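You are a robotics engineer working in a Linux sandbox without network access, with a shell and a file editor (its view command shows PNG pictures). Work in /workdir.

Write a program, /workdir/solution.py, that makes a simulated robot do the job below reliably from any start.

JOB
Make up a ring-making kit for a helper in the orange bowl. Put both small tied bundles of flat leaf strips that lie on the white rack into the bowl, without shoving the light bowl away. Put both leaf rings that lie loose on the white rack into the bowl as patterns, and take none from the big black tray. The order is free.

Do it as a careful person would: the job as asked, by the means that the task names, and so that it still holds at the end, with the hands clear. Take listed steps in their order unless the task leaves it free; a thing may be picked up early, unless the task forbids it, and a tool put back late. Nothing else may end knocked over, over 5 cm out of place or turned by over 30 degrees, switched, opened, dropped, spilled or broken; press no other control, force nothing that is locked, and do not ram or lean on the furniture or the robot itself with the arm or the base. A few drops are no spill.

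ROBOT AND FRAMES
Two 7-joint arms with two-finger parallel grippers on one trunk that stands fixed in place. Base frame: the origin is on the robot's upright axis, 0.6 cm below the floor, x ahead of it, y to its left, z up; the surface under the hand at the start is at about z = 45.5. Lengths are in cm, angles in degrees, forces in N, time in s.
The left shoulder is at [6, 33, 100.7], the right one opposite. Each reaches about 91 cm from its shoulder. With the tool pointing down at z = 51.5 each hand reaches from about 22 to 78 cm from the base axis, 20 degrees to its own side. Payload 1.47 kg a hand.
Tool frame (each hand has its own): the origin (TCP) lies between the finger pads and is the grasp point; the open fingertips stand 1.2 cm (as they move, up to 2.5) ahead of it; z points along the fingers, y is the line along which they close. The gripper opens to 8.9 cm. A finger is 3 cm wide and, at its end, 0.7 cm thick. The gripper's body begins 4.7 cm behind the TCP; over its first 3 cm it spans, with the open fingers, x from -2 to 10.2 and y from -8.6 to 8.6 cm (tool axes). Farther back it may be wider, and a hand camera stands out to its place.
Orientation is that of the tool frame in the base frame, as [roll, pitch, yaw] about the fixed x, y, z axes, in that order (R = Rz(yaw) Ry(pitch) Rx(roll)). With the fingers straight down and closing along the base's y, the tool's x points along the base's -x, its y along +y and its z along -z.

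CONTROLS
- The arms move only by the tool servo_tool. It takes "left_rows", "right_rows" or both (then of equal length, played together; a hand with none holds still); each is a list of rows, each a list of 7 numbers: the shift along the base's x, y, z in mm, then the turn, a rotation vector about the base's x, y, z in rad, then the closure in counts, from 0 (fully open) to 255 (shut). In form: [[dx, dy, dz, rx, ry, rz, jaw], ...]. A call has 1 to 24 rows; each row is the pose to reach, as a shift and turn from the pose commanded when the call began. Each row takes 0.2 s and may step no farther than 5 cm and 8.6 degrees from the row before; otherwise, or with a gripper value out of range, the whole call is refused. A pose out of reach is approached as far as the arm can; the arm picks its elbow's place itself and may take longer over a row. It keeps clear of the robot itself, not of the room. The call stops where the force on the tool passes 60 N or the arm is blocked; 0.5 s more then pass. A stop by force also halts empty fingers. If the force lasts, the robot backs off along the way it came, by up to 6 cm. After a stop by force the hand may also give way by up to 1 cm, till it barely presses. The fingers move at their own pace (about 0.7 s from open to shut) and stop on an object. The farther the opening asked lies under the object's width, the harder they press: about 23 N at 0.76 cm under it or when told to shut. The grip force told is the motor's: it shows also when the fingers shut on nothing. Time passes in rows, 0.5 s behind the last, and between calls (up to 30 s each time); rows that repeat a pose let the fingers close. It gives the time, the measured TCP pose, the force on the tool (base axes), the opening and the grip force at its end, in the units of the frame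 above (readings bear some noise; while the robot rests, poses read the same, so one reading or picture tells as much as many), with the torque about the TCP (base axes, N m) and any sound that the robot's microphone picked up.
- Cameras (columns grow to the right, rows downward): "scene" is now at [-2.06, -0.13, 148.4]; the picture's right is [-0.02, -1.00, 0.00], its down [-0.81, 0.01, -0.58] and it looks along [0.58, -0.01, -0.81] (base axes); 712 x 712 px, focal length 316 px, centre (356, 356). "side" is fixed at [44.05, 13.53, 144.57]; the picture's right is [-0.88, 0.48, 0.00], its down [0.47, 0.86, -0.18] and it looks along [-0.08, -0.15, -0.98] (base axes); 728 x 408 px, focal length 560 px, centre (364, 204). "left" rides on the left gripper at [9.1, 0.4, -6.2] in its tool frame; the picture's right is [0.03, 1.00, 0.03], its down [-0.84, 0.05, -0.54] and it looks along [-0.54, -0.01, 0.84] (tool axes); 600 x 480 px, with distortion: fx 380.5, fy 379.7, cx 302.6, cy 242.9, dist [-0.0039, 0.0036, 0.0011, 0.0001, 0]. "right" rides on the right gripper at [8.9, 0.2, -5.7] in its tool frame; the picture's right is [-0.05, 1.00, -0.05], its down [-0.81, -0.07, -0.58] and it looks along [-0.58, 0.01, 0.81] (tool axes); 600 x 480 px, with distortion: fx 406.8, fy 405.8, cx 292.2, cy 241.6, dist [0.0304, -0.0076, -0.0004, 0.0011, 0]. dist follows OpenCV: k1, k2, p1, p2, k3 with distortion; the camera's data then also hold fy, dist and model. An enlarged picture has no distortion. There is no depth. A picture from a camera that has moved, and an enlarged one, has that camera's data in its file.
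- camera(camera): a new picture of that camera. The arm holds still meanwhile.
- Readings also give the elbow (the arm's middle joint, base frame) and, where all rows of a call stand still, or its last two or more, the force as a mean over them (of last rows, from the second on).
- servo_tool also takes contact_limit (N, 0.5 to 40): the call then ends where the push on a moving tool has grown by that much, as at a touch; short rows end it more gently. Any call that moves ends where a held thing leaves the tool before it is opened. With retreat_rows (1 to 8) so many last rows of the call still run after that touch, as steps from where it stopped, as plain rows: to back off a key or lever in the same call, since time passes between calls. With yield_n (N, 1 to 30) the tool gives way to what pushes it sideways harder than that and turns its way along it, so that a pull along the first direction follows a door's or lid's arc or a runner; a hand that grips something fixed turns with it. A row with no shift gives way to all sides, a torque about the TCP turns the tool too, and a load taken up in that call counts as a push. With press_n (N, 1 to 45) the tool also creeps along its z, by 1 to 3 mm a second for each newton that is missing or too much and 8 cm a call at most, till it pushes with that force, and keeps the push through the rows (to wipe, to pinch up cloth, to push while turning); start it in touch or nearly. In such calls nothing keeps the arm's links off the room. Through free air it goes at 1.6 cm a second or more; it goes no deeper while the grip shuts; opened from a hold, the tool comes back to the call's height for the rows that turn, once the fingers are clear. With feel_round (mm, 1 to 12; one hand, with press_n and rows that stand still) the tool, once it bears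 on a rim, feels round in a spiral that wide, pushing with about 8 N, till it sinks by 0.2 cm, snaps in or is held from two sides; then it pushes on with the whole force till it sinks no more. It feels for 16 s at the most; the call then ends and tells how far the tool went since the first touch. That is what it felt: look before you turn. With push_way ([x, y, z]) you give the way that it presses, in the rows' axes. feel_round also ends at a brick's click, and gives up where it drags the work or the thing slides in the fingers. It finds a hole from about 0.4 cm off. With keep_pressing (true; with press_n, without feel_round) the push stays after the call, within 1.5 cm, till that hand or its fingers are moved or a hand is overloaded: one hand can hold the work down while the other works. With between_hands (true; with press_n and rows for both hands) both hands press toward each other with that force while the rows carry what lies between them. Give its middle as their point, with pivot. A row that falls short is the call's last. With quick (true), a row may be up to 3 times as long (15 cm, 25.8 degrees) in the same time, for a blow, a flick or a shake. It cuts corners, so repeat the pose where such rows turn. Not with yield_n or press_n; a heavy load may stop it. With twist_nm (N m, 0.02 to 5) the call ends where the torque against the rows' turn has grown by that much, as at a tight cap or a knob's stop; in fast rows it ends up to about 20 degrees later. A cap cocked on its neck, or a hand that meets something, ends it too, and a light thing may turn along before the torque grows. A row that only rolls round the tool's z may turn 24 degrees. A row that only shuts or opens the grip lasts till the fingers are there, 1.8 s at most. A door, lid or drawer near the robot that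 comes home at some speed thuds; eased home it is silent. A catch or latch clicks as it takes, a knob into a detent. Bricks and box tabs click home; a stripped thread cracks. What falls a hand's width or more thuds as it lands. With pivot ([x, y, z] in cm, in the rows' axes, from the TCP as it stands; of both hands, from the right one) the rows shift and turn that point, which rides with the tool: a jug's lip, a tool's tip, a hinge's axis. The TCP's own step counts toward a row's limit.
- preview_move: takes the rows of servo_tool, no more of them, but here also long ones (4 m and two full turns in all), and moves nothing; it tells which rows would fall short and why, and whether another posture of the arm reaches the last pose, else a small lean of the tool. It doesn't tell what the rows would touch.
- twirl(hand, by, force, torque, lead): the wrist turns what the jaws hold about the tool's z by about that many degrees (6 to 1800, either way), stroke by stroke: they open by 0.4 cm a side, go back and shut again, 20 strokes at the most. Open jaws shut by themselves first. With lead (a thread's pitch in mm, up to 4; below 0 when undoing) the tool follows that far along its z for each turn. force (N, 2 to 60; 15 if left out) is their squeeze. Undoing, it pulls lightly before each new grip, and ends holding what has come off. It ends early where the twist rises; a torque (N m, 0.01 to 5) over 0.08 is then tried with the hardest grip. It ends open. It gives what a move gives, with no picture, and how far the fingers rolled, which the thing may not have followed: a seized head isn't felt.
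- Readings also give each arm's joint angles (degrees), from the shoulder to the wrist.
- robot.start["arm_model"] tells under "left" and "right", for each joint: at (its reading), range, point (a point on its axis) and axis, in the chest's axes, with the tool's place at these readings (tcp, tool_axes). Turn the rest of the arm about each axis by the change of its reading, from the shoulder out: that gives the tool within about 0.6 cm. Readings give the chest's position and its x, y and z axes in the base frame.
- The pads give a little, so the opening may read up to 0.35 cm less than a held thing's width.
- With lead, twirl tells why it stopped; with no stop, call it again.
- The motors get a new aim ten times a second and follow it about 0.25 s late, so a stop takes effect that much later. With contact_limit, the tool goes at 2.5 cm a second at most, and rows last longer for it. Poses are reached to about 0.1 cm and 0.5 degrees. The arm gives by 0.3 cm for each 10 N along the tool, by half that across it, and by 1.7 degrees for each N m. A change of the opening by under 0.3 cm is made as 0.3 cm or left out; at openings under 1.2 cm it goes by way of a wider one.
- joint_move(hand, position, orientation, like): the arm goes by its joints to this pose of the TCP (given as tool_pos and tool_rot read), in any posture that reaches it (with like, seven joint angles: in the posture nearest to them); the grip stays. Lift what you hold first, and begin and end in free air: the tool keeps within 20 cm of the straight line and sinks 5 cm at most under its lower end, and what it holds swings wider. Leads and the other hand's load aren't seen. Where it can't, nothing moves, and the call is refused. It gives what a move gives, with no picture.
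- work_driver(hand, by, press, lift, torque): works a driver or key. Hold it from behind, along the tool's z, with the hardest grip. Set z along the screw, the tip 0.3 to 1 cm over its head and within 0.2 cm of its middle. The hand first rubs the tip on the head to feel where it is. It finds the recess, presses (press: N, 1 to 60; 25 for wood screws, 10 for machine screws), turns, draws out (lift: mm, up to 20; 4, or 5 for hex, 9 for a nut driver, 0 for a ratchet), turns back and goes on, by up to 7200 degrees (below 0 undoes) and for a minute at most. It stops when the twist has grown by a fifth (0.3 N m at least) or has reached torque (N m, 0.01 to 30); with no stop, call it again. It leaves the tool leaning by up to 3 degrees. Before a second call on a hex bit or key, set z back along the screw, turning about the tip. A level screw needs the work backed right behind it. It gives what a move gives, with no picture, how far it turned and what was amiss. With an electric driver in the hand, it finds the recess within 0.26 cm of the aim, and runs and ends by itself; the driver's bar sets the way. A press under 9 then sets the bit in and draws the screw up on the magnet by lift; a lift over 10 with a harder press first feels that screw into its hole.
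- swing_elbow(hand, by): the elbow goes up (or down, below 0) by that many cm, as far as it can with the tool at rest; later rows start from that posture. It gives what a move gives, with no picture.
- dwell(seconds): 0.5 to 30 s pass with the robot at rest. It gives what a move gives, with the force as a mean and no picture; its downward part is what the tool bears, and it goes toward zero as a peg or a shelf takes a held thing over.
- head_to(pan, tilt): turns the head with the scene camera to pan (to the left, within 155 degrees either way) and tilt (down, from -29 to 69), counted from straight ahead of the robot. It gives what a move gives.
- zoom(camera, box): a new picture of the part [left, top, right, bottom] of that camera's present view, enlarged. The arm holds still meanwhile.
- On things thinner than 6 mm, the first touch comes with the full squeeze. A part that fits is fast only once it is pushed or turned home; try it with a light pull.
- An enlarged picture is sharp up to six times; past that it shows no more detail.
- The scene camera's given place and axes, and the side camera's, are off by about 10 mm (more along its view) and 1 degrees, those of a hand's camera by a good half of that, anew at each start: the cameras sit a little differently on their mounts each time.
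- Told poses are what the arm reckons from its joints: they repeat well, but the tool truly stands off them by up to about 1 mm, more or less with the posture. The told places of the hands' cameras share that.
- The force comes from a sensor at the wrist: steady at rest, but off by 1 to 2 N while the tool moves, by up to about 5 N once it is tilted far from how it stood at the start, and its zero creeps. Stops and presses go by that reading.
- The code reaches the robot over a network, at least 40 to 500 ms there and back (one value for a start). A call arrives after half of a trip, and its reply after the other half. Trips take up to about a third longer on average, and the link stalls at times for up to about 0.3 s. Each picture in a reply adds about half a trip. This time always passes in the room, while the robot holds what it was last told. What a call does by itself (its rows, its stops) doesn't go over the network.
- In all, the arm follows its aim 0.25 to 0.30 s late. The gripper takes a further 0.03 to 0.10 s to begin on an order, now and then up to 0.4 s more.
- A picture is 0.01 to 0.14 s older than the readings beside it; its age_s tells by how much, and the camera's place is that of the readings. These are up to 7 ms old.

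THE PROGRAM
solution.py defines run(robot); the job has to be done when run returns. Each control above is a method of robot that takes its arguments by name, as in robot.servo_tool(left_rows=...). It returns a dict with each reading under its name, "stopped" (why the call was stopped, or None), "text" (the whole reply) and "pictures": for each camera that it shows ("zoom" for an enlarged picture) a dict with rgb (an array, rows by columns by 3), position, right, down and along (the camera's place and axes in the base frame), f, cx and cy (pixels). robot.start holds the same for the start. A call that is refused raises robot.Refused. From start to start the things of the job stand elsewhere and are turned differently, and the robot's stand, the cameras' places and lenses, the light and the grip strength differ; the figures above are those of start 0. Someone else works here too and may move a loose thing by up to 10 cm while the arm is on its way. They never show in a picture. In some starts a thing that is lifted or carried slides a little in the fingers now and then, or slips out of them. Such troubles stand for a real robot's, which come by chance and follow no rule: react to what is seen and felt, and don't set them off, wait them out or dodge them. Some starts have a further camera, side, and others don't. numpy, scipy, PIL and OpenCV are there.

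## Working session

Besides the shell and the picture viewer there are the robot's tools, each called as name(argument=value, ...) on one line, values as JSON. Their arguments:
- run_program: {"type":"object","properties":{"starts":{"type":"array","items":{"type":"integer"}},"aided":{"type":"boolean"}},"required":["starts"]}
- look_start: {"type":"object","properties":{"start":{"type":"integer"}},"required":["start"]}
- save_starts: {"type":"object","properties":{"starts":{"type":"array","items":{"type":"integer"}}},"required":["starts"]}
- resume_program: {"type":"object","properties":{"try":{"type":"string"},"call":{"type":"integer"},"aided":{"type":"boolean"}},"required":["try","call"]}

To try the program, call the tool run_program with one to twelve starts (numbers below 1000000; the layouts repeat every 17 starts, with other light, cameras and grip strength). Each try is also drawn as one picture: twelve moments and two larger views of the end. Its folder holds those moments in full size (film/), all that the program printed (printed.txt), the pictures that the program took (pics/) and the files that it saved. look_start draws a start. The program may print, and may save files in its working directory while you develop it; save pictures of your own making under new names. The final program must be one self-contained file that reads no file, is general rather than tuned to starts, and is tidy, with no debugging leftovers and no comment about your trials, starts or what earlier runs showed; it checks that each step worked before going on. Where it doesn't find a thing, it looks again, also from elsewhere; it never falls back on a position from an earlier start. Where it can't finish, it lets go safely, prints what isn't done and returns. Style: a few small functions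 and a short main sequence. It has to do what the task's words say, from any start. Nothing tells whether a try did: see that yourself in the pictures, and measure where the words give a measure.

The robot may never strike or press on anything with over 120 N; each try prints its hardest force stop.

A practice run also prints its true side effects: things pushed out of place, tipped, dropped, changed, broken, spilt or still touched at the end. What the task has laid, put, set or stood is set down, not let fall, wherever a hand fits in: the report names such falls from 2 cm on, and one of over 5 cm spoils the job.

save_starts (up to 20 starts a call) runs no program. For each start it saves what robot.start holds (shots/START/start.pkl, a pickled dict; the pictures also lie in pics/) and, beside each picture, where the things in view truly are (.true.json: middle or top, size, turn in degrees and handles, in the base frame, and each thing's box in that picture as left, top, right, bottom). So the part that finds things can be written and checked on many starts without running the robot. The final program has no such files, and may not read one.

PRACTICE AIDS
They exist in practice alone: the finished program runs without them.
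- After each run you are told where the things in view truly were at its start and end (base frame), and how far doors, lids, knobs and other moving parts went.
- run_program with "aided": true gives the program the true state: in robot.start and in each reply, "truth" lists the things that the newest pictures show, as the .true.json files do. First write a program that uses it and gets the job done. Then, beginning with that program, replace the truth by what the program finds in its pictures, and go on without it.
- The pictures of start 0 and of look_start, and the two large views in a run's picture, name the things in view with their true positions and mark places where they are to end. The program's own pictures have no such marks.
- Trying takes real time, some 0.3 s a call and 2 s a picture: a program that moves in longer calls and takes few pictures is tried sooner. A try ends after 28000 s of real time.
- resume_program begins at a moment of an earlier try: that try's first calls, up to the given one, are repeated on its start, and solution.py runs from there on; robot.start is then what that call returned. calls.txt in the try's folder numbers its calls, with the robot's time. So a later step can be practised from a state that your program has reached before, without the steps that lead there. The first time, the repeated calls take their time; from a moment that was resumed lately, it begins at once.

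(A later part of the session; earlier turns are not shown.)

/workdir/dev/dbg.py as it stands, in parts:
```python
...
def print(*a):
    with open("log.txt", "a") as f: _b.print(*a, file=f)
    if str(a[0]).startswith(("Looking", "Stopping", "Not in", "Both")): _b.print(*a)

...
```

```bash
cd /workdir && sed -n 400,790p solution.py
```

```text
        return ndimage.binary_closing(np.pad(tall, 6, "edge"), iterations=6)[6:-6, 6:-6] & ~known

    def follow_bowl(self, views):
        """Find the bowl anew, with what it holds; False if the views show too little of it."""
        bowl = fit_bowl(views, self.bowl, known_size=True)
        if bowl:
            for thing in self.things:
                thing.centre = thing.centre + (bowl.top - self.bowl.top) * self.over_bowl(thing.centre)
            for view in views:
                view.discount_bowl(bowl)
            self.bowl = bowl
        return bowl is not None

    def update(self, views):
        """Find all things anew. Those that were put into the bowl and are hidden there still count."""
        if not self.follow_bowl(views):
            raise Trouble("the bowl is no longer in sight")
        known, self.things = {kind: self.in_bowl(kind) for kind in SIZES}, []
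        found = find_things(views, self)
        for kind in SIZES:
            seen = [thing for thing in found if thing.kind == kind]
            inside = [thing for thing in seen if self.contains(thing)]
            if len(inside) <= len(known[kind]):
                seen = known[kind] + [thing for thing in seen if thing not in inside]
            self.things += seen[:WANTED]

    def contains(self, thing):
        return self.from_bowl(thing.centre) < self.bowl.radius - thing.size[0] / 4

    def in_bowl(self, kind):
        return [thing for thing in self.things if thing.kind == kind and self.contains(thing)]

    def missing(self):
        return [kind for kind in SIZES for _ in range(WANTED - len(self.in_bowl(kind)))]

    def without(self, thing):
        site = copy.copy(self)
        site.things = [other for other in self.things if other is not thing]
        return site

    def cells(self, points):
        index = np.rint((points[..., :2] - self.grid[0, 0, :2]) / self.CELL).astype(int)
        return tuple(np.moveaxis(np.clip(index, 0, len(self.grid) - 1), -1, 0))

    def past_rim(self, points):
        return (points - self.rim) @ unit(self.heading)

    def from_bowl(self, points):
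        return np.linalg.norm((points - self.bowl.top)[..., :2], axis=-1)

    def over_bowl(self, points):
        return self.from_bowl(points) < self.bowl.radius

    def bowl_inside(self, points):
        return self.floor + (self.bowl.top[2] - self.floor) * np.interp(self.from_bowl(points) / self.bowl.radius, *BOWL_PROFILE)

    def in_sight(self, view, point):
        """Whether a point lies in a view with neither the tray nor the bowl's wall before it."""
        def at_height(z):
            return point + (view.eye - point) * (z - point[2]) / (view.eye[2] - point[2])

        return (sample(view.valid, view.project(point[None, None]))[0, 0] > 0.5
                and self.past_rim(at_height(self.rim[2])) < -0.2
                and self.over_bowl(at_height(self.bowl.top[2])) == self.over_bowl(point))

    def clearance(self, poses, shape):
        """For each pose, how near points that ride with the tool come to anything."""
        points = poses[:, None, :3] + shape @ tool_axes(poses).transpose(0, 2, 1)
        past, z = self.past_rim(points), points[..., 2]
        return np.min([np.maximum(-past, z - self.rim[2] - np.clip(0.35 * past, 0, 4.5)),
                       np.maximum(self.from_bowl(points) - self.bowl.radius, z - self.bowl_inside(points)),
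                       np.maximum(self.room[self.cells(points)], z - self.floor - self.TALL) - 0.5,
                       np.linalg.norm(points[..., :2], axis=-1) - TRUNK_RADIUS,
                       *(thing.distance(points) + 0.6 for thing in self.things)], axis=(0, 2))


# ---------------------------------------------------------------- rings and bundles

@dataclass(eq=False)
class Thing:
    kind: str
    centre: np.ndarray
    angles: np.ndarray  # heading, roll and pitch; a ring on its side has a roll of 90
    size: np.ndarray
    score: float = 0.0

    def points(self):
        return self.centre + (SHAPES[self.kind] * self.size / 2) @ turn(self.angles).T

    def distance(self, points):
        local = (points - self.centre) @ turn(self.angles)
        if self.kind == "ring":
            local[..., 0] = np.hypot(local[..., 0], local[..., 1])
        return np.max(abs(local) - self.size / 2, -1)

    def top_under(self, points):
        """The height of its upper face under some points; 0 beside it."""
        normal = turn(self.angles * [1, 0, 1])[:, 2]
        middle = points - np.outer((points - self.centre) @ normal / normal[2], UP)
        return (middle[:, 2] + self.size[2] / 2) * (self.distance(middle) < 0.3)

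    def resting(self, site, others=()):
        """The thing let down on the rack, or on the bowl and what is in it."""
        points, ground = self.points(), site.floor
        if site.over_bowl(self.centre):
            ground = np.max([site.bowl_inside(points), *(other.top_under(points) for other in others)], 0)
        return replace(self, centre=self.centre + UP * np.max(ground - points[:, 2]))


def likeness(views, site, thing):
    """How well a thing's silhouette, which lies just within its bounds, matches the leaf colour; 1 at best."""
    points, total, weight = replace(thing, size=0.95 * thing.size).points(), 0, 0
    neighbours = [other.points() for other in site.things if other.distance(points).min() < 4]
    for view in views:
        pixels = view.project(points)
        zoom = 9 * np.linalg.norm(thing.centre - view.eye) / view.lens[0, 0]
        shift = 10 - zoom * pixels.min(0)
        outline = zoom * pixels + shift
        leaf, seen = cv2.split(cv2.warpAffine(view.layers, np.c_[zoom * np.eye(2), shift],
                                              np.minimum(outline.max(0) + 11, 400).astype(int)))
        shape = filled(outline, leaf.shape)
        window = cv2.blur(shape.astype(np.float32), (17, 17)) > 0.03
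        for other in neighbours:
            window &= shape >= filled(zoom * view.project(other) + shift, leaf.shape)
        if thing.kind == "ring" and not site.over_bowl(thing.centre):
            shape -= cv2.erode(filled(outline[::2], leaf.shape) & filled(outline[1::2], leaf.shape), None)
        used = window & (seen > 0.99)
        if used.sum() > 200:
            spread = np.cov(cv2.GaussianBlur(shape.astype(np.float32), (0, 0), 1.1)[used], leaf[used])
            share = used.sum() / window.sum()
            total += share * spread[0, 1] / np.sqrt((spread[0, 0] + 1e-3) * (spread[1, 1] + 1e-4))
            weight += share
    return total / max(weight, 0.5 * min(len(views), 3))


def tie_clarity(views, bundle):
    """How clearly a string crosses the middle of a bundle's upper face; 1 at best."""
    top = bundle.centre + bundle.size / 2 * UP
    face = blend(views, [v.greenness for v in views], level_grid(top, 3, 0.05, bundle.angles[0])[:, 44:77:4])
    dip = ndimage.maximum_filter(ndimage.grey_closing(face, (21, 1)) - face, (7, 1))
    return min(ndimage.gaussian_filter1d(np.median(dip, 1), 3)[20:-20].max() / 0.055, 1)


def settle(views, site, thing, freely=False):
    """Shift and turn a thing till it fits the views. Freely, a ring can also grow and a bundle rise and slope."""
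    def changed(step):
        x, y, spin, rise, slope = np.r_[step, 0, 0][:5]
        size = thing.size
        if thing.kind == "ring":
            size = size * np.clip(1 + rise / 8, 0.93, 1.17)
            rise = (size[2] - thing.size[2]) / 2
        return replace(thing, centre=thing.centre + [x, y, rise], size=size,
                       angles=thing.angles + np.array([spin, 0, slope]) * 100 / size[0])

    free = 3 if not freely else 4 if thing.kind == "ring" else 5
    fit = minimize(lambda step: -likeness(views, site, changed(step)), np.zeros(free), method="Nelder-Mead",
                   options={"initial_simplex": 0.2 * free * (np.eye(free + 1, free) - 0.2),
                            "xatol": 0.05, "fatol": 0.003, "maxfev": 10 * free ** 2})
    return replace(changed(fit.x), score=-fit.fun)


def refind(view, site, thing, freely=False):
    """A thing as one close view shows it. A bundle needs its string in the middle, if that is in the picture."""
    seen = settle([view], site, thing, freely)
    if thing.kind == "bundle" and view.project(thing.centre + thing.size / 2 * UP)[1] < 0.92 * len(view.rgb):
        seen.score *= tie_clarity([view], seen)
    return seen


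def stances(kind, size):
    """A thing in all its headings, for each way that it can lie, and how much doubt that way deserves."""
    def turned(roll, step):
        return [Thing(kind, np.zeros(3), np.array([heading, roll, 0.0]), size) for heading in range(0, 180, step)]

    return [(turned(0, 180), 0), (turned(90, 30), 0.08)] if kind == "ring" else [(turned(0, 6), 0)]


def rough_places(views, site, shapes):
    """Where on the open rack and in the bowl the footprint of one of the shapes matches the leaf colour."""
    cell, model = 0.25, shapes[0]
    grid = level_grid(site.centre + 0.6 * model.size * UP, 42, cell)
    grid[site.over_bowl(grid), 2] = replace(model, centre=site.bowl.top).resting(site).centre[2]
    leaf = blend(views, [view.layers[..., 0] for view in views], grid) * (site.past_rim(grid) < 2)
    open_rack = (site.past_rim(grid) < 0.5) & (site.room[site.cells(grid)] > 0)
    scores = []
    for shape in shapes:
        beyond = shape.distance(level_grid(np.zeros(3), model.size[0] / 2 + 2, cell))
        wall = (beyond < 0.2) & ((beyond > -0.5) | (len(shapes) > 1))
        air = ~wall & (beyond < 1.5) & (abs(beyond) > 0.9)
        scores.append(cv2.filter2D(leaf, -1, wall / wall.sum() - air / air.sum()) * open_rack)
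    best, which = np.max(scores, 0), np.argmax(scores, 0)
    peaks = map(tuple, np.argwhere((best == ndimage.maximum_filter(best, 13)) & (best > 0.02)))
    return [replace(shapes[which[at]], centre=grid[at]).resting(site)
            for at in sorted(peaks, key=lambda at: -best[at])[:12 if model.kind == "ring" else 4]]


def fits(views, site, guess):
    """The things that a rough guess may be: a ring of some size, or a tied bundle that lies flat or propped up."""
    if guess.kind == "ring":
        yield settle(views, site, guess, freely=True)
        return
    for propped in (False, True):
        guess = settle(views, site, replace(guess, centre=guess.centre + propped * UP), freely=propped)
        guess.score = guess.score * tie_clarity(views, guess) - 0.05 * propped
        yield guess
        if guess.score > 0.75:
            return


def find_things(views, site):
    """The bundles and rings on the open rack and in the bowl, the surest of each kind first."""
    def apart(thing):
        return all(other.distance(thing.centre) > 0.8 for other in found)

    found = []
    for kind in ("bundle", "ring"):
        fitted = []
        for shapes, doubt in stances(kind, SIZES[kind] * site.bowl.radius / 10):
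            for guess in filter(apart, rough_places(views, site, shapes)):
                clear = [view for view in views if site.in_sight(view, guess.centre)]
                if len(clear) >= 2:
                    fitted += [replace(thing, score=thing.score - doubt) for thing in fits(clear, site, guess)]
        for thing in sorted(fitted, key=lambda t: -t.score):
            if thing.score > 0.56 and apart(thing):
                found.append(thing)
    return found


# ---------------------------------------------------------------- the arms

def hand_shape(opening):
    """Points on the outside of the fingers, the gripper's body and its camera, in the tool frame."""
    def chain(*points):
        return np.concatenate([np.linspace(a, b, 5) for a, b in zip(points, points[1:])])

    lead, half = tip_lead(opening), opening / 2
    knuckle = np.array([0.8, 5.6 + 0.36 * opening, -3.8 - 0.38 * opening])
    side = chain((1.5, half, lead), (1.5, half + 0.7, lead), (1.5, half + 1.3, lead - 2), (1.5, half + 1.3, lead - 4.3),
                 knuckle, knuckle - 3 * UP, (3.8, 4.4, -15), (5, 5, -26))
    camera = chain((-5.7, 1.7, -8.5), (-2.4, 1.7, -4.7), (11, 1.7, -4.7), (11, 1.7, -10.5))
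    half_hand = np.concatenate([side, side * [0, 1, 1], side * [-1, 1, 1], camera])
    return np.concatenate([half_hand, half_hand * [1, -1, 1]])


def backed_off(poses, distance):
    return poses - np.asarray(distance)[..., None] * (tool_axes(poses)[..., 2] @ np.eye(3, 6))


def raised(pose, z):
    return backed_off(pose, (pose[2] - z) / tool_axes(pose)[2, 2])


def steps(stops, length):
    """Poses in short steps along some stops, without the first."""
    legs = []
    for a, b in zip(stops, stops[1:]):
        count = max(np.linalg.norm(b[:3] - a[:3]) / length, np.linalg.norm(b[3:] - a[3:]) / 6.5, 1)
        legs.append(np.linspace(a, b, int(np.ceil(count)) + 1)[1:])
    return np.concatenate(legs)


class Arm:
    def __init__(self, robot, side):
        self.robot, self.side, self.reading = robot, side, robot.start
        self.sign = 1 if side == "left" else -1
        self.shoulder = np.array([6.0, 33.0 * self.sign, 100.7])
        self.asked_opening, self.mount, self.white = FULL_OPENING, None, None
        self.tried = []  # the poses chosen since a thing last got into the bowl

    def read(self, name):
        return self.reading[f"{self.side}_{name}"]

    @property
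    def pose(self):
        axes = Rotation.from_euler("xyz", self.read("tool_rot"), degrees=True).as_matrix()
        return np.r_[self.read("tool_pos"), angles_of(axes * [1, -1, -1])]

    def holds(self):
        """Whether the fingers bear on a thing. A ring's push is faint and unsteady, so they feel a few times."""
        for _ in range(3):
            if self.read("grip_force") > 0.35:
                return self.read("opening") > 1.5
            self.reading = self.robot.dwell(seconds=0.5)
        return False

    def twist(self, poses):
        return self.sign * wrap(bearing(poses[..., :3] - self.shoulder) - poses[..., 3])

    def strain(self, poses):
        """0 for an easy pose, 1 and more where the arm is stretched or cramped, or its wrist bent or twisted far."""
        along = tool_axes(poses)[..., 2]
        wrist = poses[..., :3] - 24.7 * along
        span = wrist - self.shoulder
        axial, radial = np.sum(span * along, -1), np.linalg.norm(np.cross(span, along), axis=-1) - 7.6
        excess = [(np.hypot(axial, radial) - 59) / 3, (33 - np.linalg.norm(wrist[..., :2], axis=-1)) / 5,
                  (50 - np.degrees(np.arctan2(radial, axial))) / 30,
                  (abs(self.twist(poses) - 60) - 50) / 80, (abs(self.twist(poses)) - 150) / 15]
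        return np.sum(np.maximum(excess, 0) ** 2, 0)

    def unwound(self, stops):
        """The present pose and the stops, with headings that don't wind the wrist past its end."""
        stops = np.array([self.pose, *stops])
        stops[:, 3] = bearing(stops[:, :3] - self.shoulder) - self.sign * self.twist(stops)
        return stops

    def rows(self, poses):
        turns = Rotation.from_matrix(tool_axes(poses) @ tool_axes(self.pose).T).as_rotvec()
        jaw = np.clip(255 * (1 - self.asked_opening / FULL_OPENING), 0, 255)
        return {f"{self.side}_rows": np.c_[10 * (poses - self.pose)[:, :3], turns, np.full(len(poses), jaw)].tolist()}

    def can_go(self, stops):
        path = steps(self.unwound(stops), 4)
        text = self.robot.preview_move(**self.rows(path[::-(len(path) // 24 + 1)][::-1]))["text"]
        return "would fall short" not in text

    def go(self, *stops, opening=None, step=4.5, **limits):
        """Move along the stops; raises Trouble where the move is cut short."""
        if opening is not None:
            self.asked_opening = opening
        path = steps(self.unwound(stops), step)
        for first in range(0, len(path), 24):
            self.reading = self.robot.servo_tool(**self.rows(path[first:first + 24]), **limits)
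            if self.reading["stopped"]:
                raise Trouble(self.reading["stopped"])
        if np.any(abs(wrap(self.pose - path[-1])) > [1.2, 1.2, 1.2, 8, 8, 8]):
            raise FellShort(f"the {self.side} arm fell short of its goal")

    def set_fingers(self, opening):
        self.go(self.pose, self.pose, opening=opening)

    def squeeze(self, opening):
        """Close the fingers, and once more if the first touch halts them."""
        for _ in range(2):
            with contextlib.suppress(Trouble):
                return self.set_fingers(opening)

    def withdraw(self, z):
        """Draw the hand back along its fingers, as far as it can toward height z."""
        if self.pose[2] < z:
            with contextlib.suppress(FellShort):
                self.go(raised(self.pose, z), step=2.5)

    def let_go(self, floor):
        """Lower whatever is held till it touches, open the fingers and draw back."""
        if self.holds():
            with contextlib.suppress(Trouble):
                self.go(np.r_[self.pose[:2], floor + 3, self.pose[3:]], contact_limit=3)
            self.set_fingers(self.read("opening") + 1.2)
        self.withdraw(floor + 24)

    def swing_to(self, pose):
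        """Go by the joints to a pose high over the rack, into an easy posture."""
        orientation = Rotation.from_matrix(tool_axes(pose)).as_euler("xyz", degrees=True)
        try:
            self.reading = self.robot.joint_move(hand=self.side, position=pose[:3].tolist(),
                                                 orientation=orientation.tolist(), like=EASY_POSTURE)
        except self.robot.Refused:
            self.go(np.r_[self.pose[:2], pose[2], self.pose[3:]], pose)

    def park(self):
        """Go aside and up, out of the head camera's view."""
        self.swing_to(np.array([42, 45 * self.sign, 85, -100 * self.sign, 0, 0.0]))

    def picture(self):
        self.reading = self.robot.dwell(seconds=0.8)  # lets the arm come to rest
        view = View(self.robot.camera(camera=self.side)["pictures"][self.side])
        view.mask_fingers(self.pose, self.read("opening"))
        if self.mount is not None:
            view.remount(self.mount)
            view.classify(self.white)
        return view

    def look(self, eye, target, twist):
        """Take a picture of a target from a place, with about that twist of the wrist."""
        headings = bearing(eye - self.shoulder) - self.sign * np.arange(twist, 20, -5)
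        along = (target - eye) / np.linalg.norm(target - eye) @ turn(np.outer(headings, [1, 0, 0]))
        poses = np.c_[np.tile(eye, (len(headings), 1)), headings, np.degrees(np.arctan2(along[:, 1], -along[:, 2])),
                      CAMERA_AIM + np.degrees(np.arcsin(along[:, 0]))]
        poses[:, :3] -= tool_axes(poses) @ CAMERA_ON_TOOL
        pose = poses[np.argmin(self.strain(poses) + 0.2 * np.arange(len(poses)))]
        with contextlib.suppress(Trouble):
            self.go(pose, opening=FULL_OPENING)
        forearm, wrist = self.read("joint angles")[4:6]
        if forearm < -40 or wrist < -10 or np.linalg.norm(self.pose[:3] - pose[:3]) > 3:
            self.swing_to(pose)
        return self.picture()

    def survey(self, outlooks):
        """Take pictures from several places; the first time, calibrate the camera on them."""
        views = [self.look(*outlook) for outlook in outlooks]
        if self.mount is None:
```

```bash
cd /workdir && sed -n 790,1160p solution.py
```

```text
        if self.mount is None:
            self.mount, self.white = mount_error(views), np.median([view.white() for view in views], 0)
            for view in views:
                view.remount(self.mount)
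                view.classify(self.white)
        return views


# ---------------------------------------------------------------- planning

def route(arm, site, goal, shape):
    """The stops of the lowest way over the rack on which the hand and its load stay clear."""
    start, end = arm.unwound([goal])
    depth = np.r_[((end - start)[:3] @ site.back) * site.back, (end - start)[3:] / 2]
    enough = min(1, site.clearance(np.array([start, end]), shape).min()) - 0.1
    for rise, via in itertools.product((0, 1.5, 3, 5, 9, 14), ((start + end) / 2, end - depth, start + depth)):
        stops = np.array([start, via, end])
        stops[:, 2] = np.maximum(stops[:, 2], min(start[2], end[2]) + rise)
        if site.clearance(steps(stops, 1.5), shape).min() > enough:
            return [*stops, end]
    raise OutOfReach(f"the {arm.side} hand's way is barred")


def best_way(arm, site, poses, costs, hovers, shape):
    """The index of the cheapest pose that the arm can get to, and the stops up to the place over it.
    Poses like those that were tried in vain cost more."""
    def like(pose):
        return 3 * np.all(abs(wrap(poses - pose)) < [3, 3, 3, 25, 8, 8], axis=1)

    costs = costs + arm.strain(poses) + arm.strain(hovers) / 2 + sum(map(like, arm.tried))
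    for _ in range(12):
        best = np.argmin(costs)
        if not costs[best] < HOPELESS:
            break
        with contextlib.suppress(OutOfReach):
            stops = route(arm, site, hovers[best], shape)
            if arm.can_go([*stops, poses[best]]):
                arm.tried.append(poses[best])
                return best, stops
        costs += like(poses[best])
        costs[best] = np.inf
    raise OutOfReach("no clear way for this hand")


def crowding(clearance):
    return np.where(clearance < 0.45, np.inf, 4 * np.maximum(1.4 - clearance, 0) ** 2)


def grips(thing, holds):
    """For some holds (tool angles and a shift along the thing), the poses that straddle it
    with the fingertips just off what it rests on, and the openings for them."""
    poses = np.c_[thing.centre + holds[:, 3:] * turn(thing.angles)[:, 0], holds[:, :3]]
    axes = tool_axes(poses)
    openings = np.ptp(axes[..., 1] @ thing.points().T, axis=1) + 1.25
    lowest = 2.4 * axes[:, 2, 2] - 1.5 * abs(axes[:, 2, 0]) - (openings / 2 + 0.7) * abs(axes[:, 2, 1])
    wanted = (0.9 if thing.kind == "ring" else 0.5) - thing.size[2] / 2
    return backed_off(poses, (lowest - wanted) / axes[:, 2, 2]), openings


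def plan_grip(arm, site, thing):
    """The hold, opening and way for taking a thing firmly and without touching its neighbours."""
    spins = (0, 180) if thing.kind == "bundle" else (90, 270) if thing.angles[1] else np.arange(0, 360, 15)
    shifts = np.linspace(-4, 4, 7) if thing.kind == "bundle" else [0]
    holds = lattice(thing.angles[0] + spins, np.arange(-12, 13, 3), np.arange(-30, 43, 6), shifts)
    holds = holds[abs(holds[:, 1]) * (abs(holds[:, 2]) / 10 + abs(holds[:, 3])) < 25]  # rolled pads let a thing pivot
    poses, openings = grips(thing, holds)
    costs = abs(holds[:, 1] / 9.5) ** 3 + (holds[:, 2] / 22) ** 2 + (holds[:, 3] / 3.5) ** 2
    for i in np.flatnonzero(arm.strain(poses) < HOPELESS):
        way = backed_off(poses[i], [0, 2, 4, HOVER])
        costs[i] += crowding(min(site.clearance(way, hand_shape(openings[i])).min(),
                                 site.clearance(way[2:], Load(thing, poses[i]).shape()).min()))
    best, stops = best_way(arm, site, poses, costs, backed_off(poses, 2 * HOVER), hand_shape(FULL_OPENING))
    return holds[best], openings[best], stops


def plan_drag(arm, site, thing):
    """For a thing that is hemmed in: the pose of the shut fingers on it, the way there, and the shift to more room."""
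    shifts = np.array([length * unit(way) for length, way in lattice((2, 3.5, 5), np.arange(0, 360, 15))])
    outline = (thing.points() - thing.centre) * [1, -1, -1]
    room = np.array([site.clearance(np.linspace(thing.centre, thing.centre + shift, 6) @ np.eye(3, 6), outline)
                     for shift in shifts])
    gains = np.where(room.min(1) > room[:, 0] - 0.1, room[:, -1] - room[:, 0] + np.minimum(shifts @ site.back, 0), 0)
    if room[0, 0] > 3.5 or gains.max() < 0.5:
        raise OutOfReach("there is no more room nearby")
    shift = shifts[np.argmax(gains)]
    over = thing.centre + (thing.size[2] / 2 + tip_lead(0) + 0.3) * UP
    ways = lattice(np.arange(0, 360, 15), (0, 0.7, 1.4))
    poses = np.c_[over + ways[:, 1:] * shift / np.linalg.norm(shift), ways[:, :1] * [1, 0, 0]]
    costs = 2 * ways[:, 1] + crowding(np.minimum(*(site.clearance(poses + np.r_[step, 0, 0, 0], hand_shape(0))
                                                   for step in (0 * shift, shift))))
    best, stops = best_way(arm, site, poses, costs, backed_off(poses, 2 * HOVER), hand_shape(FULL_OPENING))
    return poses[best], stops, shift


def ring_slots(site, ring, toward):
    """Places with their costs: best on the bowl's bottom, to either side of a heading from its middle."""
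    for share, side in lattice((0.8, 1.15, 1.7), np.arange(-180, 180, 12)):
        centre = site.bowl.top + share * ring.size[0] * unit(toward + side)
        slot = replace(ring, centre=centre).resting(site, site.things)
        for spin in range(0, 360, 15):
            yield replace(slot, angles=ring.angles + [spin, 0, 0]), abs(abs(side) - 48) / 25


def bundle_slots(site, bundle, toward):
    """Places with their costs: beside the bowl's middle, one end at the foot of the wall
    and the other, best toward a heading, over the rings and on the rim."""
    length, width, height = bundle.size
    for turned, side, gap in lattice(np.arange(-180, 180, 5), (-1, 1), np.arange(1, 3, 0.2)):
        foot, rim = np.sqrt(np.maximum((np.array([0.77, 0.96]) * site.bowl.radius) ** 2 - (gap + width) ** 2, 1))
        slope, heading = np.arctan(0.565 * (site.bowl.top[2] - site.floor) / (foot + rim)), toward + turned
        ahead = (length * np.cos(slope) - height * np.sin(slope)) / 2 - foot
        slot = replace(bundle, centre=site.bowl.top + ahead * unit(heading) + side * (gap + width / 2) * unit(heading + 90),
                       angles=np.array([heading, 0, np.degrees(slope)])).resting(site, site.things)
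        for angles in (slot.angles, slot.angles * [1, 1, -1] + [180, 0, 0]):
            yield replace(slot, angles=angles), gap + abs(turned) / 90 + np.linalg.norm(slot.centre - bundle.centre) / 20


@dataclass
class Load:
    """A thing in the fingers, by how it lay and the pose in which it was taken."""
    thing: Thing
    pose: np.ndarray

    def carried_to(self, pose):
        spin = turn(pose[3:]) @ turn(self.pose[3:]).T
        return replace(self.thing, centre=pose[:3] + spin @ (self.thing.centre - self.pose[:3]),
                       angles=angles_of(spin @ turn(self.thing.angles)))

    def shape(self):
        held = (self.thing.points() - self.pose[:3]) @ tool_axes(self.pose)
        return np.concatenate([hand_shape(self.thing.size[1]), held])

    def poses_for(self, slots, slack):
        """The poses that bring it to the slots. With slack, the tool stands up by so many degrees."""
        angles = angles_of(turn([slot.angles for slot in slots]) @ turn(self.thing.angles).T @ turn(self.pose[3:]))
        eased = np.clip(angles, np.negative(slack), slack)
        poses = np.c_[[slot.centre for slot in slots], angles - eased]
        poses[:, :3] -= tool_axes(poses) @ ((self.thing.centre - self.pose[:3]) @ tool_axes(self.pose))
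        poses[:, 2] += 0.25 + self.thing.size[1] / 2 * np.radians(np.linalg.norm(eased, axis=1))
        return poses


def carrying_lift(site, thing):
    """How far a thing has to rise to pass over the bowl's rim."""
    return max(site.bowl.top[2] + 2.5 - thing.points()[:, 2].min(), 1)


def plan_release(arm, site, load):
    """The pose in the bowl for what the hand holds, the way there, and the thing as it will lie."""
    toward = bearing(site.bowl.top - arm.shoulder) - 100 * arm.sign
    slots_for, slack = (ring_slots, (0, 10, 14)) if load.thing.kind == "ring" else (bundle_slots, (0, 18, 0))
    slots, costs = zip(*slots_for(site, load.thing, toward))
    poses, slots = np.r_[load.poses_for(slots, 0), load.poses_for(slots, slack)], 2 * slots
    heights = np.array([slot.centre[2] for slot in slots])
    costs = (np.r_[costs, np.add(costs, 0.6)] + 3 * (heights - heights.min()) + (poses[:, 5] / 45) ** 2
             + abs(arm.twist(poses) - arm.twist(arm.pose)) / 150
             + crowding(site.clearance(poses, hand_shape(load.thing.size[1] + 0.7))))
    hovers = poses + np.outer([carrying_lift(site, slot) for slot in slots], [0, 0, 1, 0, 0, 0])
    best, stops = best_way(arm, site, poses, costs, hovers, load.shape())
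    return poses[best], stops, slots[best]


# ---------------------------------------------------------------- the job

def close_look(arm, site, thing):
    """The thing as the hand sees it on its way down."""
    view, bowl = arm.picture(), site.bowl
    site.follow_bowl([view])
    seen = refind(view, site.without(thing), thing)
    if seen.score < 0.4 or max(np.linalg.norm([seen.centre - thing.centre, site.bowl.top - bowl.top], axis=1)) > 1.2:
        raise Trouble(f"the {thing.kind} or the bowl is no longer where it was")
    return seen


def pick(arm, site, thing):
    """Close the fingers on a thing, checking on the way down that it still lies there."""
    hold, opening, stops = plan_grip(arm, site.without(thing), thing)
    arm.go(*stops, opening=opening)
    for distance in (HOVER, HOVER / 2, 0):
        seen = close_look(arm, site, thing)
        arm.go(backed_off(grips(seen, hold[None])[0][0], distance), contact_limit=4)
    for share in GRIPS[thing.kind]:
        arm.squeeze(share * thing.size[1])
        if arm.holds() and arm.read("opening") < opening - 0.5:
            break
        arm.set_fingers(opening)
    else:
        raise Trouble(f"the fingers got no proper hold of the {thing.kind}")
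    if thing.kind == "bundle" and arm.read("opening") < seen.size[1:].mean():
        seen = replace(seen, size=seen.size[[0, 2, 1]]).resting(site)  # it lies on its narrow side
    site.things.remove(thing)
    return Load(seen, arm.pose)


def draw_clear(arm, site, thing):
    """Slide a thing into the open with the shut fingertips, so that the next try can take it."""
    pose, stops, shift = plan_drag(arm, site.without(thing), thing)
    arm.go(*stops, opening=FULL_OPENING)
    close_look(arm, site, thing)
    arm.set_fingers(0)
    arm.go(pose, contact_limit=4)
    arm.go(*6 * [pose], press_n=PRESS[thing.kind])
    arm.go(arm.pose + np.r_[shift, 0, 0, 0], step=0.5, press_n=PRESS[thing.kind])
    raise Trouble(f"the {thing.kind} had to be drawn into the open")


def take_next(arm, site):
    """Pick up the next thing: the rings from far to near, since they go under the bundles,
    then the bundles from near to far, which makes room beside the tray."""
    loose = sorted((thing for thing in site.things if not site.contains(thing)),
                   key=lambda thing: site.from_bowl(thing.centre) * (-1 if thing.kind == "ring" else 1))
    if not loose:
        raise Trouble(f"no further {site.missing()[0]} shows on the rack")
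    for kind, action, thing in itertools.product(SIZES, (pick, draw_clear), loose):
        with contextlib.suppress(OutOfReach):
            if thing.kind == kind:
                return action(arm, site, thing)
    raise OutOfReach(f"the {arm.side} hand has no clear way to what is left")


def check_hold(arm, site, load, view):
    """Make sure that the load is still in the fingers, and that a bundle lies in them as planned."""
    if not arm.holds():
        raise Trouble(f"the {load.thing.kind} has left the fingers")
    if load.thing.kind == "bundle":
        expected = load.carried_to(arm.pose)
        seen = refind(view, site, expected, freely=True)
        shift, swing = np.linalg.norm([seen.centre - expected.centre, seen.angles - expected.angles], axis=1)
        if seen.score < 0.4 or shift > 2.2 or swing > 15:
            raise Trouble("the bundle has shifted in the fingers")


def carry(arm, site, load):
    """Bring the load over its place in the bowl, as the bowl stands on arrival."""
    arm.go(raised(arm.pose, arm.pose[2] + carrying_lift(site, load.thing)), step=1.5)
    check_hold(arm, site, load, arm.picture())
    for _ in range(4):
        pose, stops, slot = plan_release(arm, site, load)
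        arm.go(*stops, step=3)
        bowl, views = site.bowl, []
        for rise in (0, 16):
            arm.withdraw(arm.pose[2] + rise)
            views.append(arm.picture())
            if site.follow_bowl(views):
                break
        else:
            raise Trouble("the bowl is not under the hand")
        check_hold(arm, site, load, views[-1])
        shift = site.bowl.top - bowl.top
        if np.linalg.norm(shift) < 1:
            arm.go(stops[-1] + np.r_[shift, 0, 0, 0], step=3)
            return pose + np.r_[shift, 0, 0, 0], replace(slot, centre=slot.centre + shift)
    raise Trouble("the bowl does not stay in its place")


def set_down(arm, pose, width):
    """Lower the load to a pose, or till it touches just over it, let go and draw the hand out."""
    try:
        arm.go(pose, contact_limit=3)
    except Trouble:
        if not arm.holds() or np.linalg.norm(arm.pose[:3] - pose[:3]) > 2:
            raise
    arm.set_fingers(max(width, arm.read("opening")) + 0.7)
    arm.go(backed_off(arm.pose, 4), step=1)
    arm.withdraw(pose[2] + 12)


def check_bowl(arm, site, laid):
    """See from two sides that a thing lies in the bowl, and note how it and its like have settled."""
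    views = [arm.look(site.bowl.top + 32 * UP + shift * site.back, site.bowl.top - 3 * UP, 100) for shift in (-8, 8)]
    site.follow_bowl(views)
    site.things.append(laid)
    for thing in site.in_bowl(laid.kind)[::-1]:
        site.things.remove(thing)
        seen = settle(views, site, thing, freely=thing.kind == "bundle")
        if seen.score < 0.4:
            raise Trouble(f"a {thing.kind} does not show where it was laid")
        site.things.append(seen)


def transfer(arm, site):
    """Move one thing into the bowl; if that fails with the thing in hand, put it back."""
    load = take_next(arm, site)
    try:
        pose, laid = carry(arm, site, load)
        set_down(arm, pose, laid.size[1])
    except Trouble:
        if arm.holds():
            arm.withdraw(site.floor + 15)
            arm.go(*route(arm, site, backed_off(load.pose, HOVER), load.shape()), step=3)
            set_down(arm, load.pose, load.thing.size[1])
        raise
    check_bowl(arm, site, laid)
    arm.tried.clear()


def outlooks(bowl, heading, attempt):
    """The camera's places and aims for a survey of the rack between the bowl and the tray; each attempt has its own."""
    ways, foot = np.array([back_of(bowl, heading), unit(heading)]), bowl.top - 0.65 * bowl.radius * UP
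    over = foot + SURVEY_HEIGHT * UP + 3 * unit(137 * attempt) * (attempt > 0)
    return [(over + eye @ ways, foot + aim @ ways, twist) for eye, aim, twist in SURVEY]


def find_workplace(robot, arms):
    """Spot the bowl and the tray with the head camera, then survey the rack with the nearer hand, which goes first."""
    for attempt, pan in enumerate((None, 0, 35, -35, 70, -70)):
        for arm in arms:
            arm.park()
        if pan is not None:
            robot.head_to(pan=pan, tilt=60)
        view = View(robot.camera(camera="scene")["pictures"]["scene"])
        view.classify(view.white())
        bowl = spot_bowl(view, 49)
        if bowl:
            rim, heading = spot_tray(view, bowl)
            survey = outlooks(bowl, heading, attempt)
            arms.sort(key=lambda arm: max(np.linalg.norm(aim - arm.shoulder) for _, aim, _ in survey[-2:]))
            with contextlib.suppress(Trouble):
                return Site(arms[0].survey(survey), bowl, rim, heading)
    raise Trouble("the orange bowl and the black tray are not in sight")


def look_again(arms, site, survey, stuck):
    """Free the hand and find the things anew. If it was stuck, change hands if possible and measure the room anew too."""
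    arms[0].let_go(site.floor)
    if stuck and np.linalg.norm(site.bowl.top - arms[1].shoulder) < 86:
        arms[0].park()
        arms.reverse()
    views = arms[0].survey(survey)
    if stuck:
        site.measure(views)
    site.update(views)


def fill_bowl(arms, site):
    """Move the things one by one, and look again after any trouble."""
    bowl, setbacks, pending = site.bowl, [], None
    while site.missing():
        try:
            if pending:
                look_again(arms, site, outlooks(bowl, site.heading, len(setbacks)), isinstance(pending, OutOfReach))
            else:
                transfer(arms[0], site)
            pending = None
        except Trouble as trouble:
            setbacks.append(site.missing())
            if setbacks.count(setbacks[-1]) > PATIENCE:
                raise
            print("Looking again:", trouble)
            pending = trouble


def run(robot):
    arms, site = [Arm(robot, "left"), Arm(robot, "right")], None
    try:
        site = find_workplace(robot, arms)
        fill_bowl(arms, site)
    except (Trouble, robot.Refused) as trouble:
        print("Stopping:", trouble)
        with contextlib.suppress(Trouble, robot.Refused):
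            if site:
                arms[0].let_go(site.floor)
    missing = site.missing() if site else WANTED * list(SIZES)
    print(f"Not in the bowl: {', '.join(missing)}." if missing else "Both rings and both bundles are in the bowl.")
```

```bash
cd /workdir && python3 -c "import solution; print('ok')" && grep -n "DBG\|truth\|open(\|pickle" solution.py; cp solution.py dev/final_v1.py; cp dev/main.py dev/main_v5.py
```

```text
ok
```

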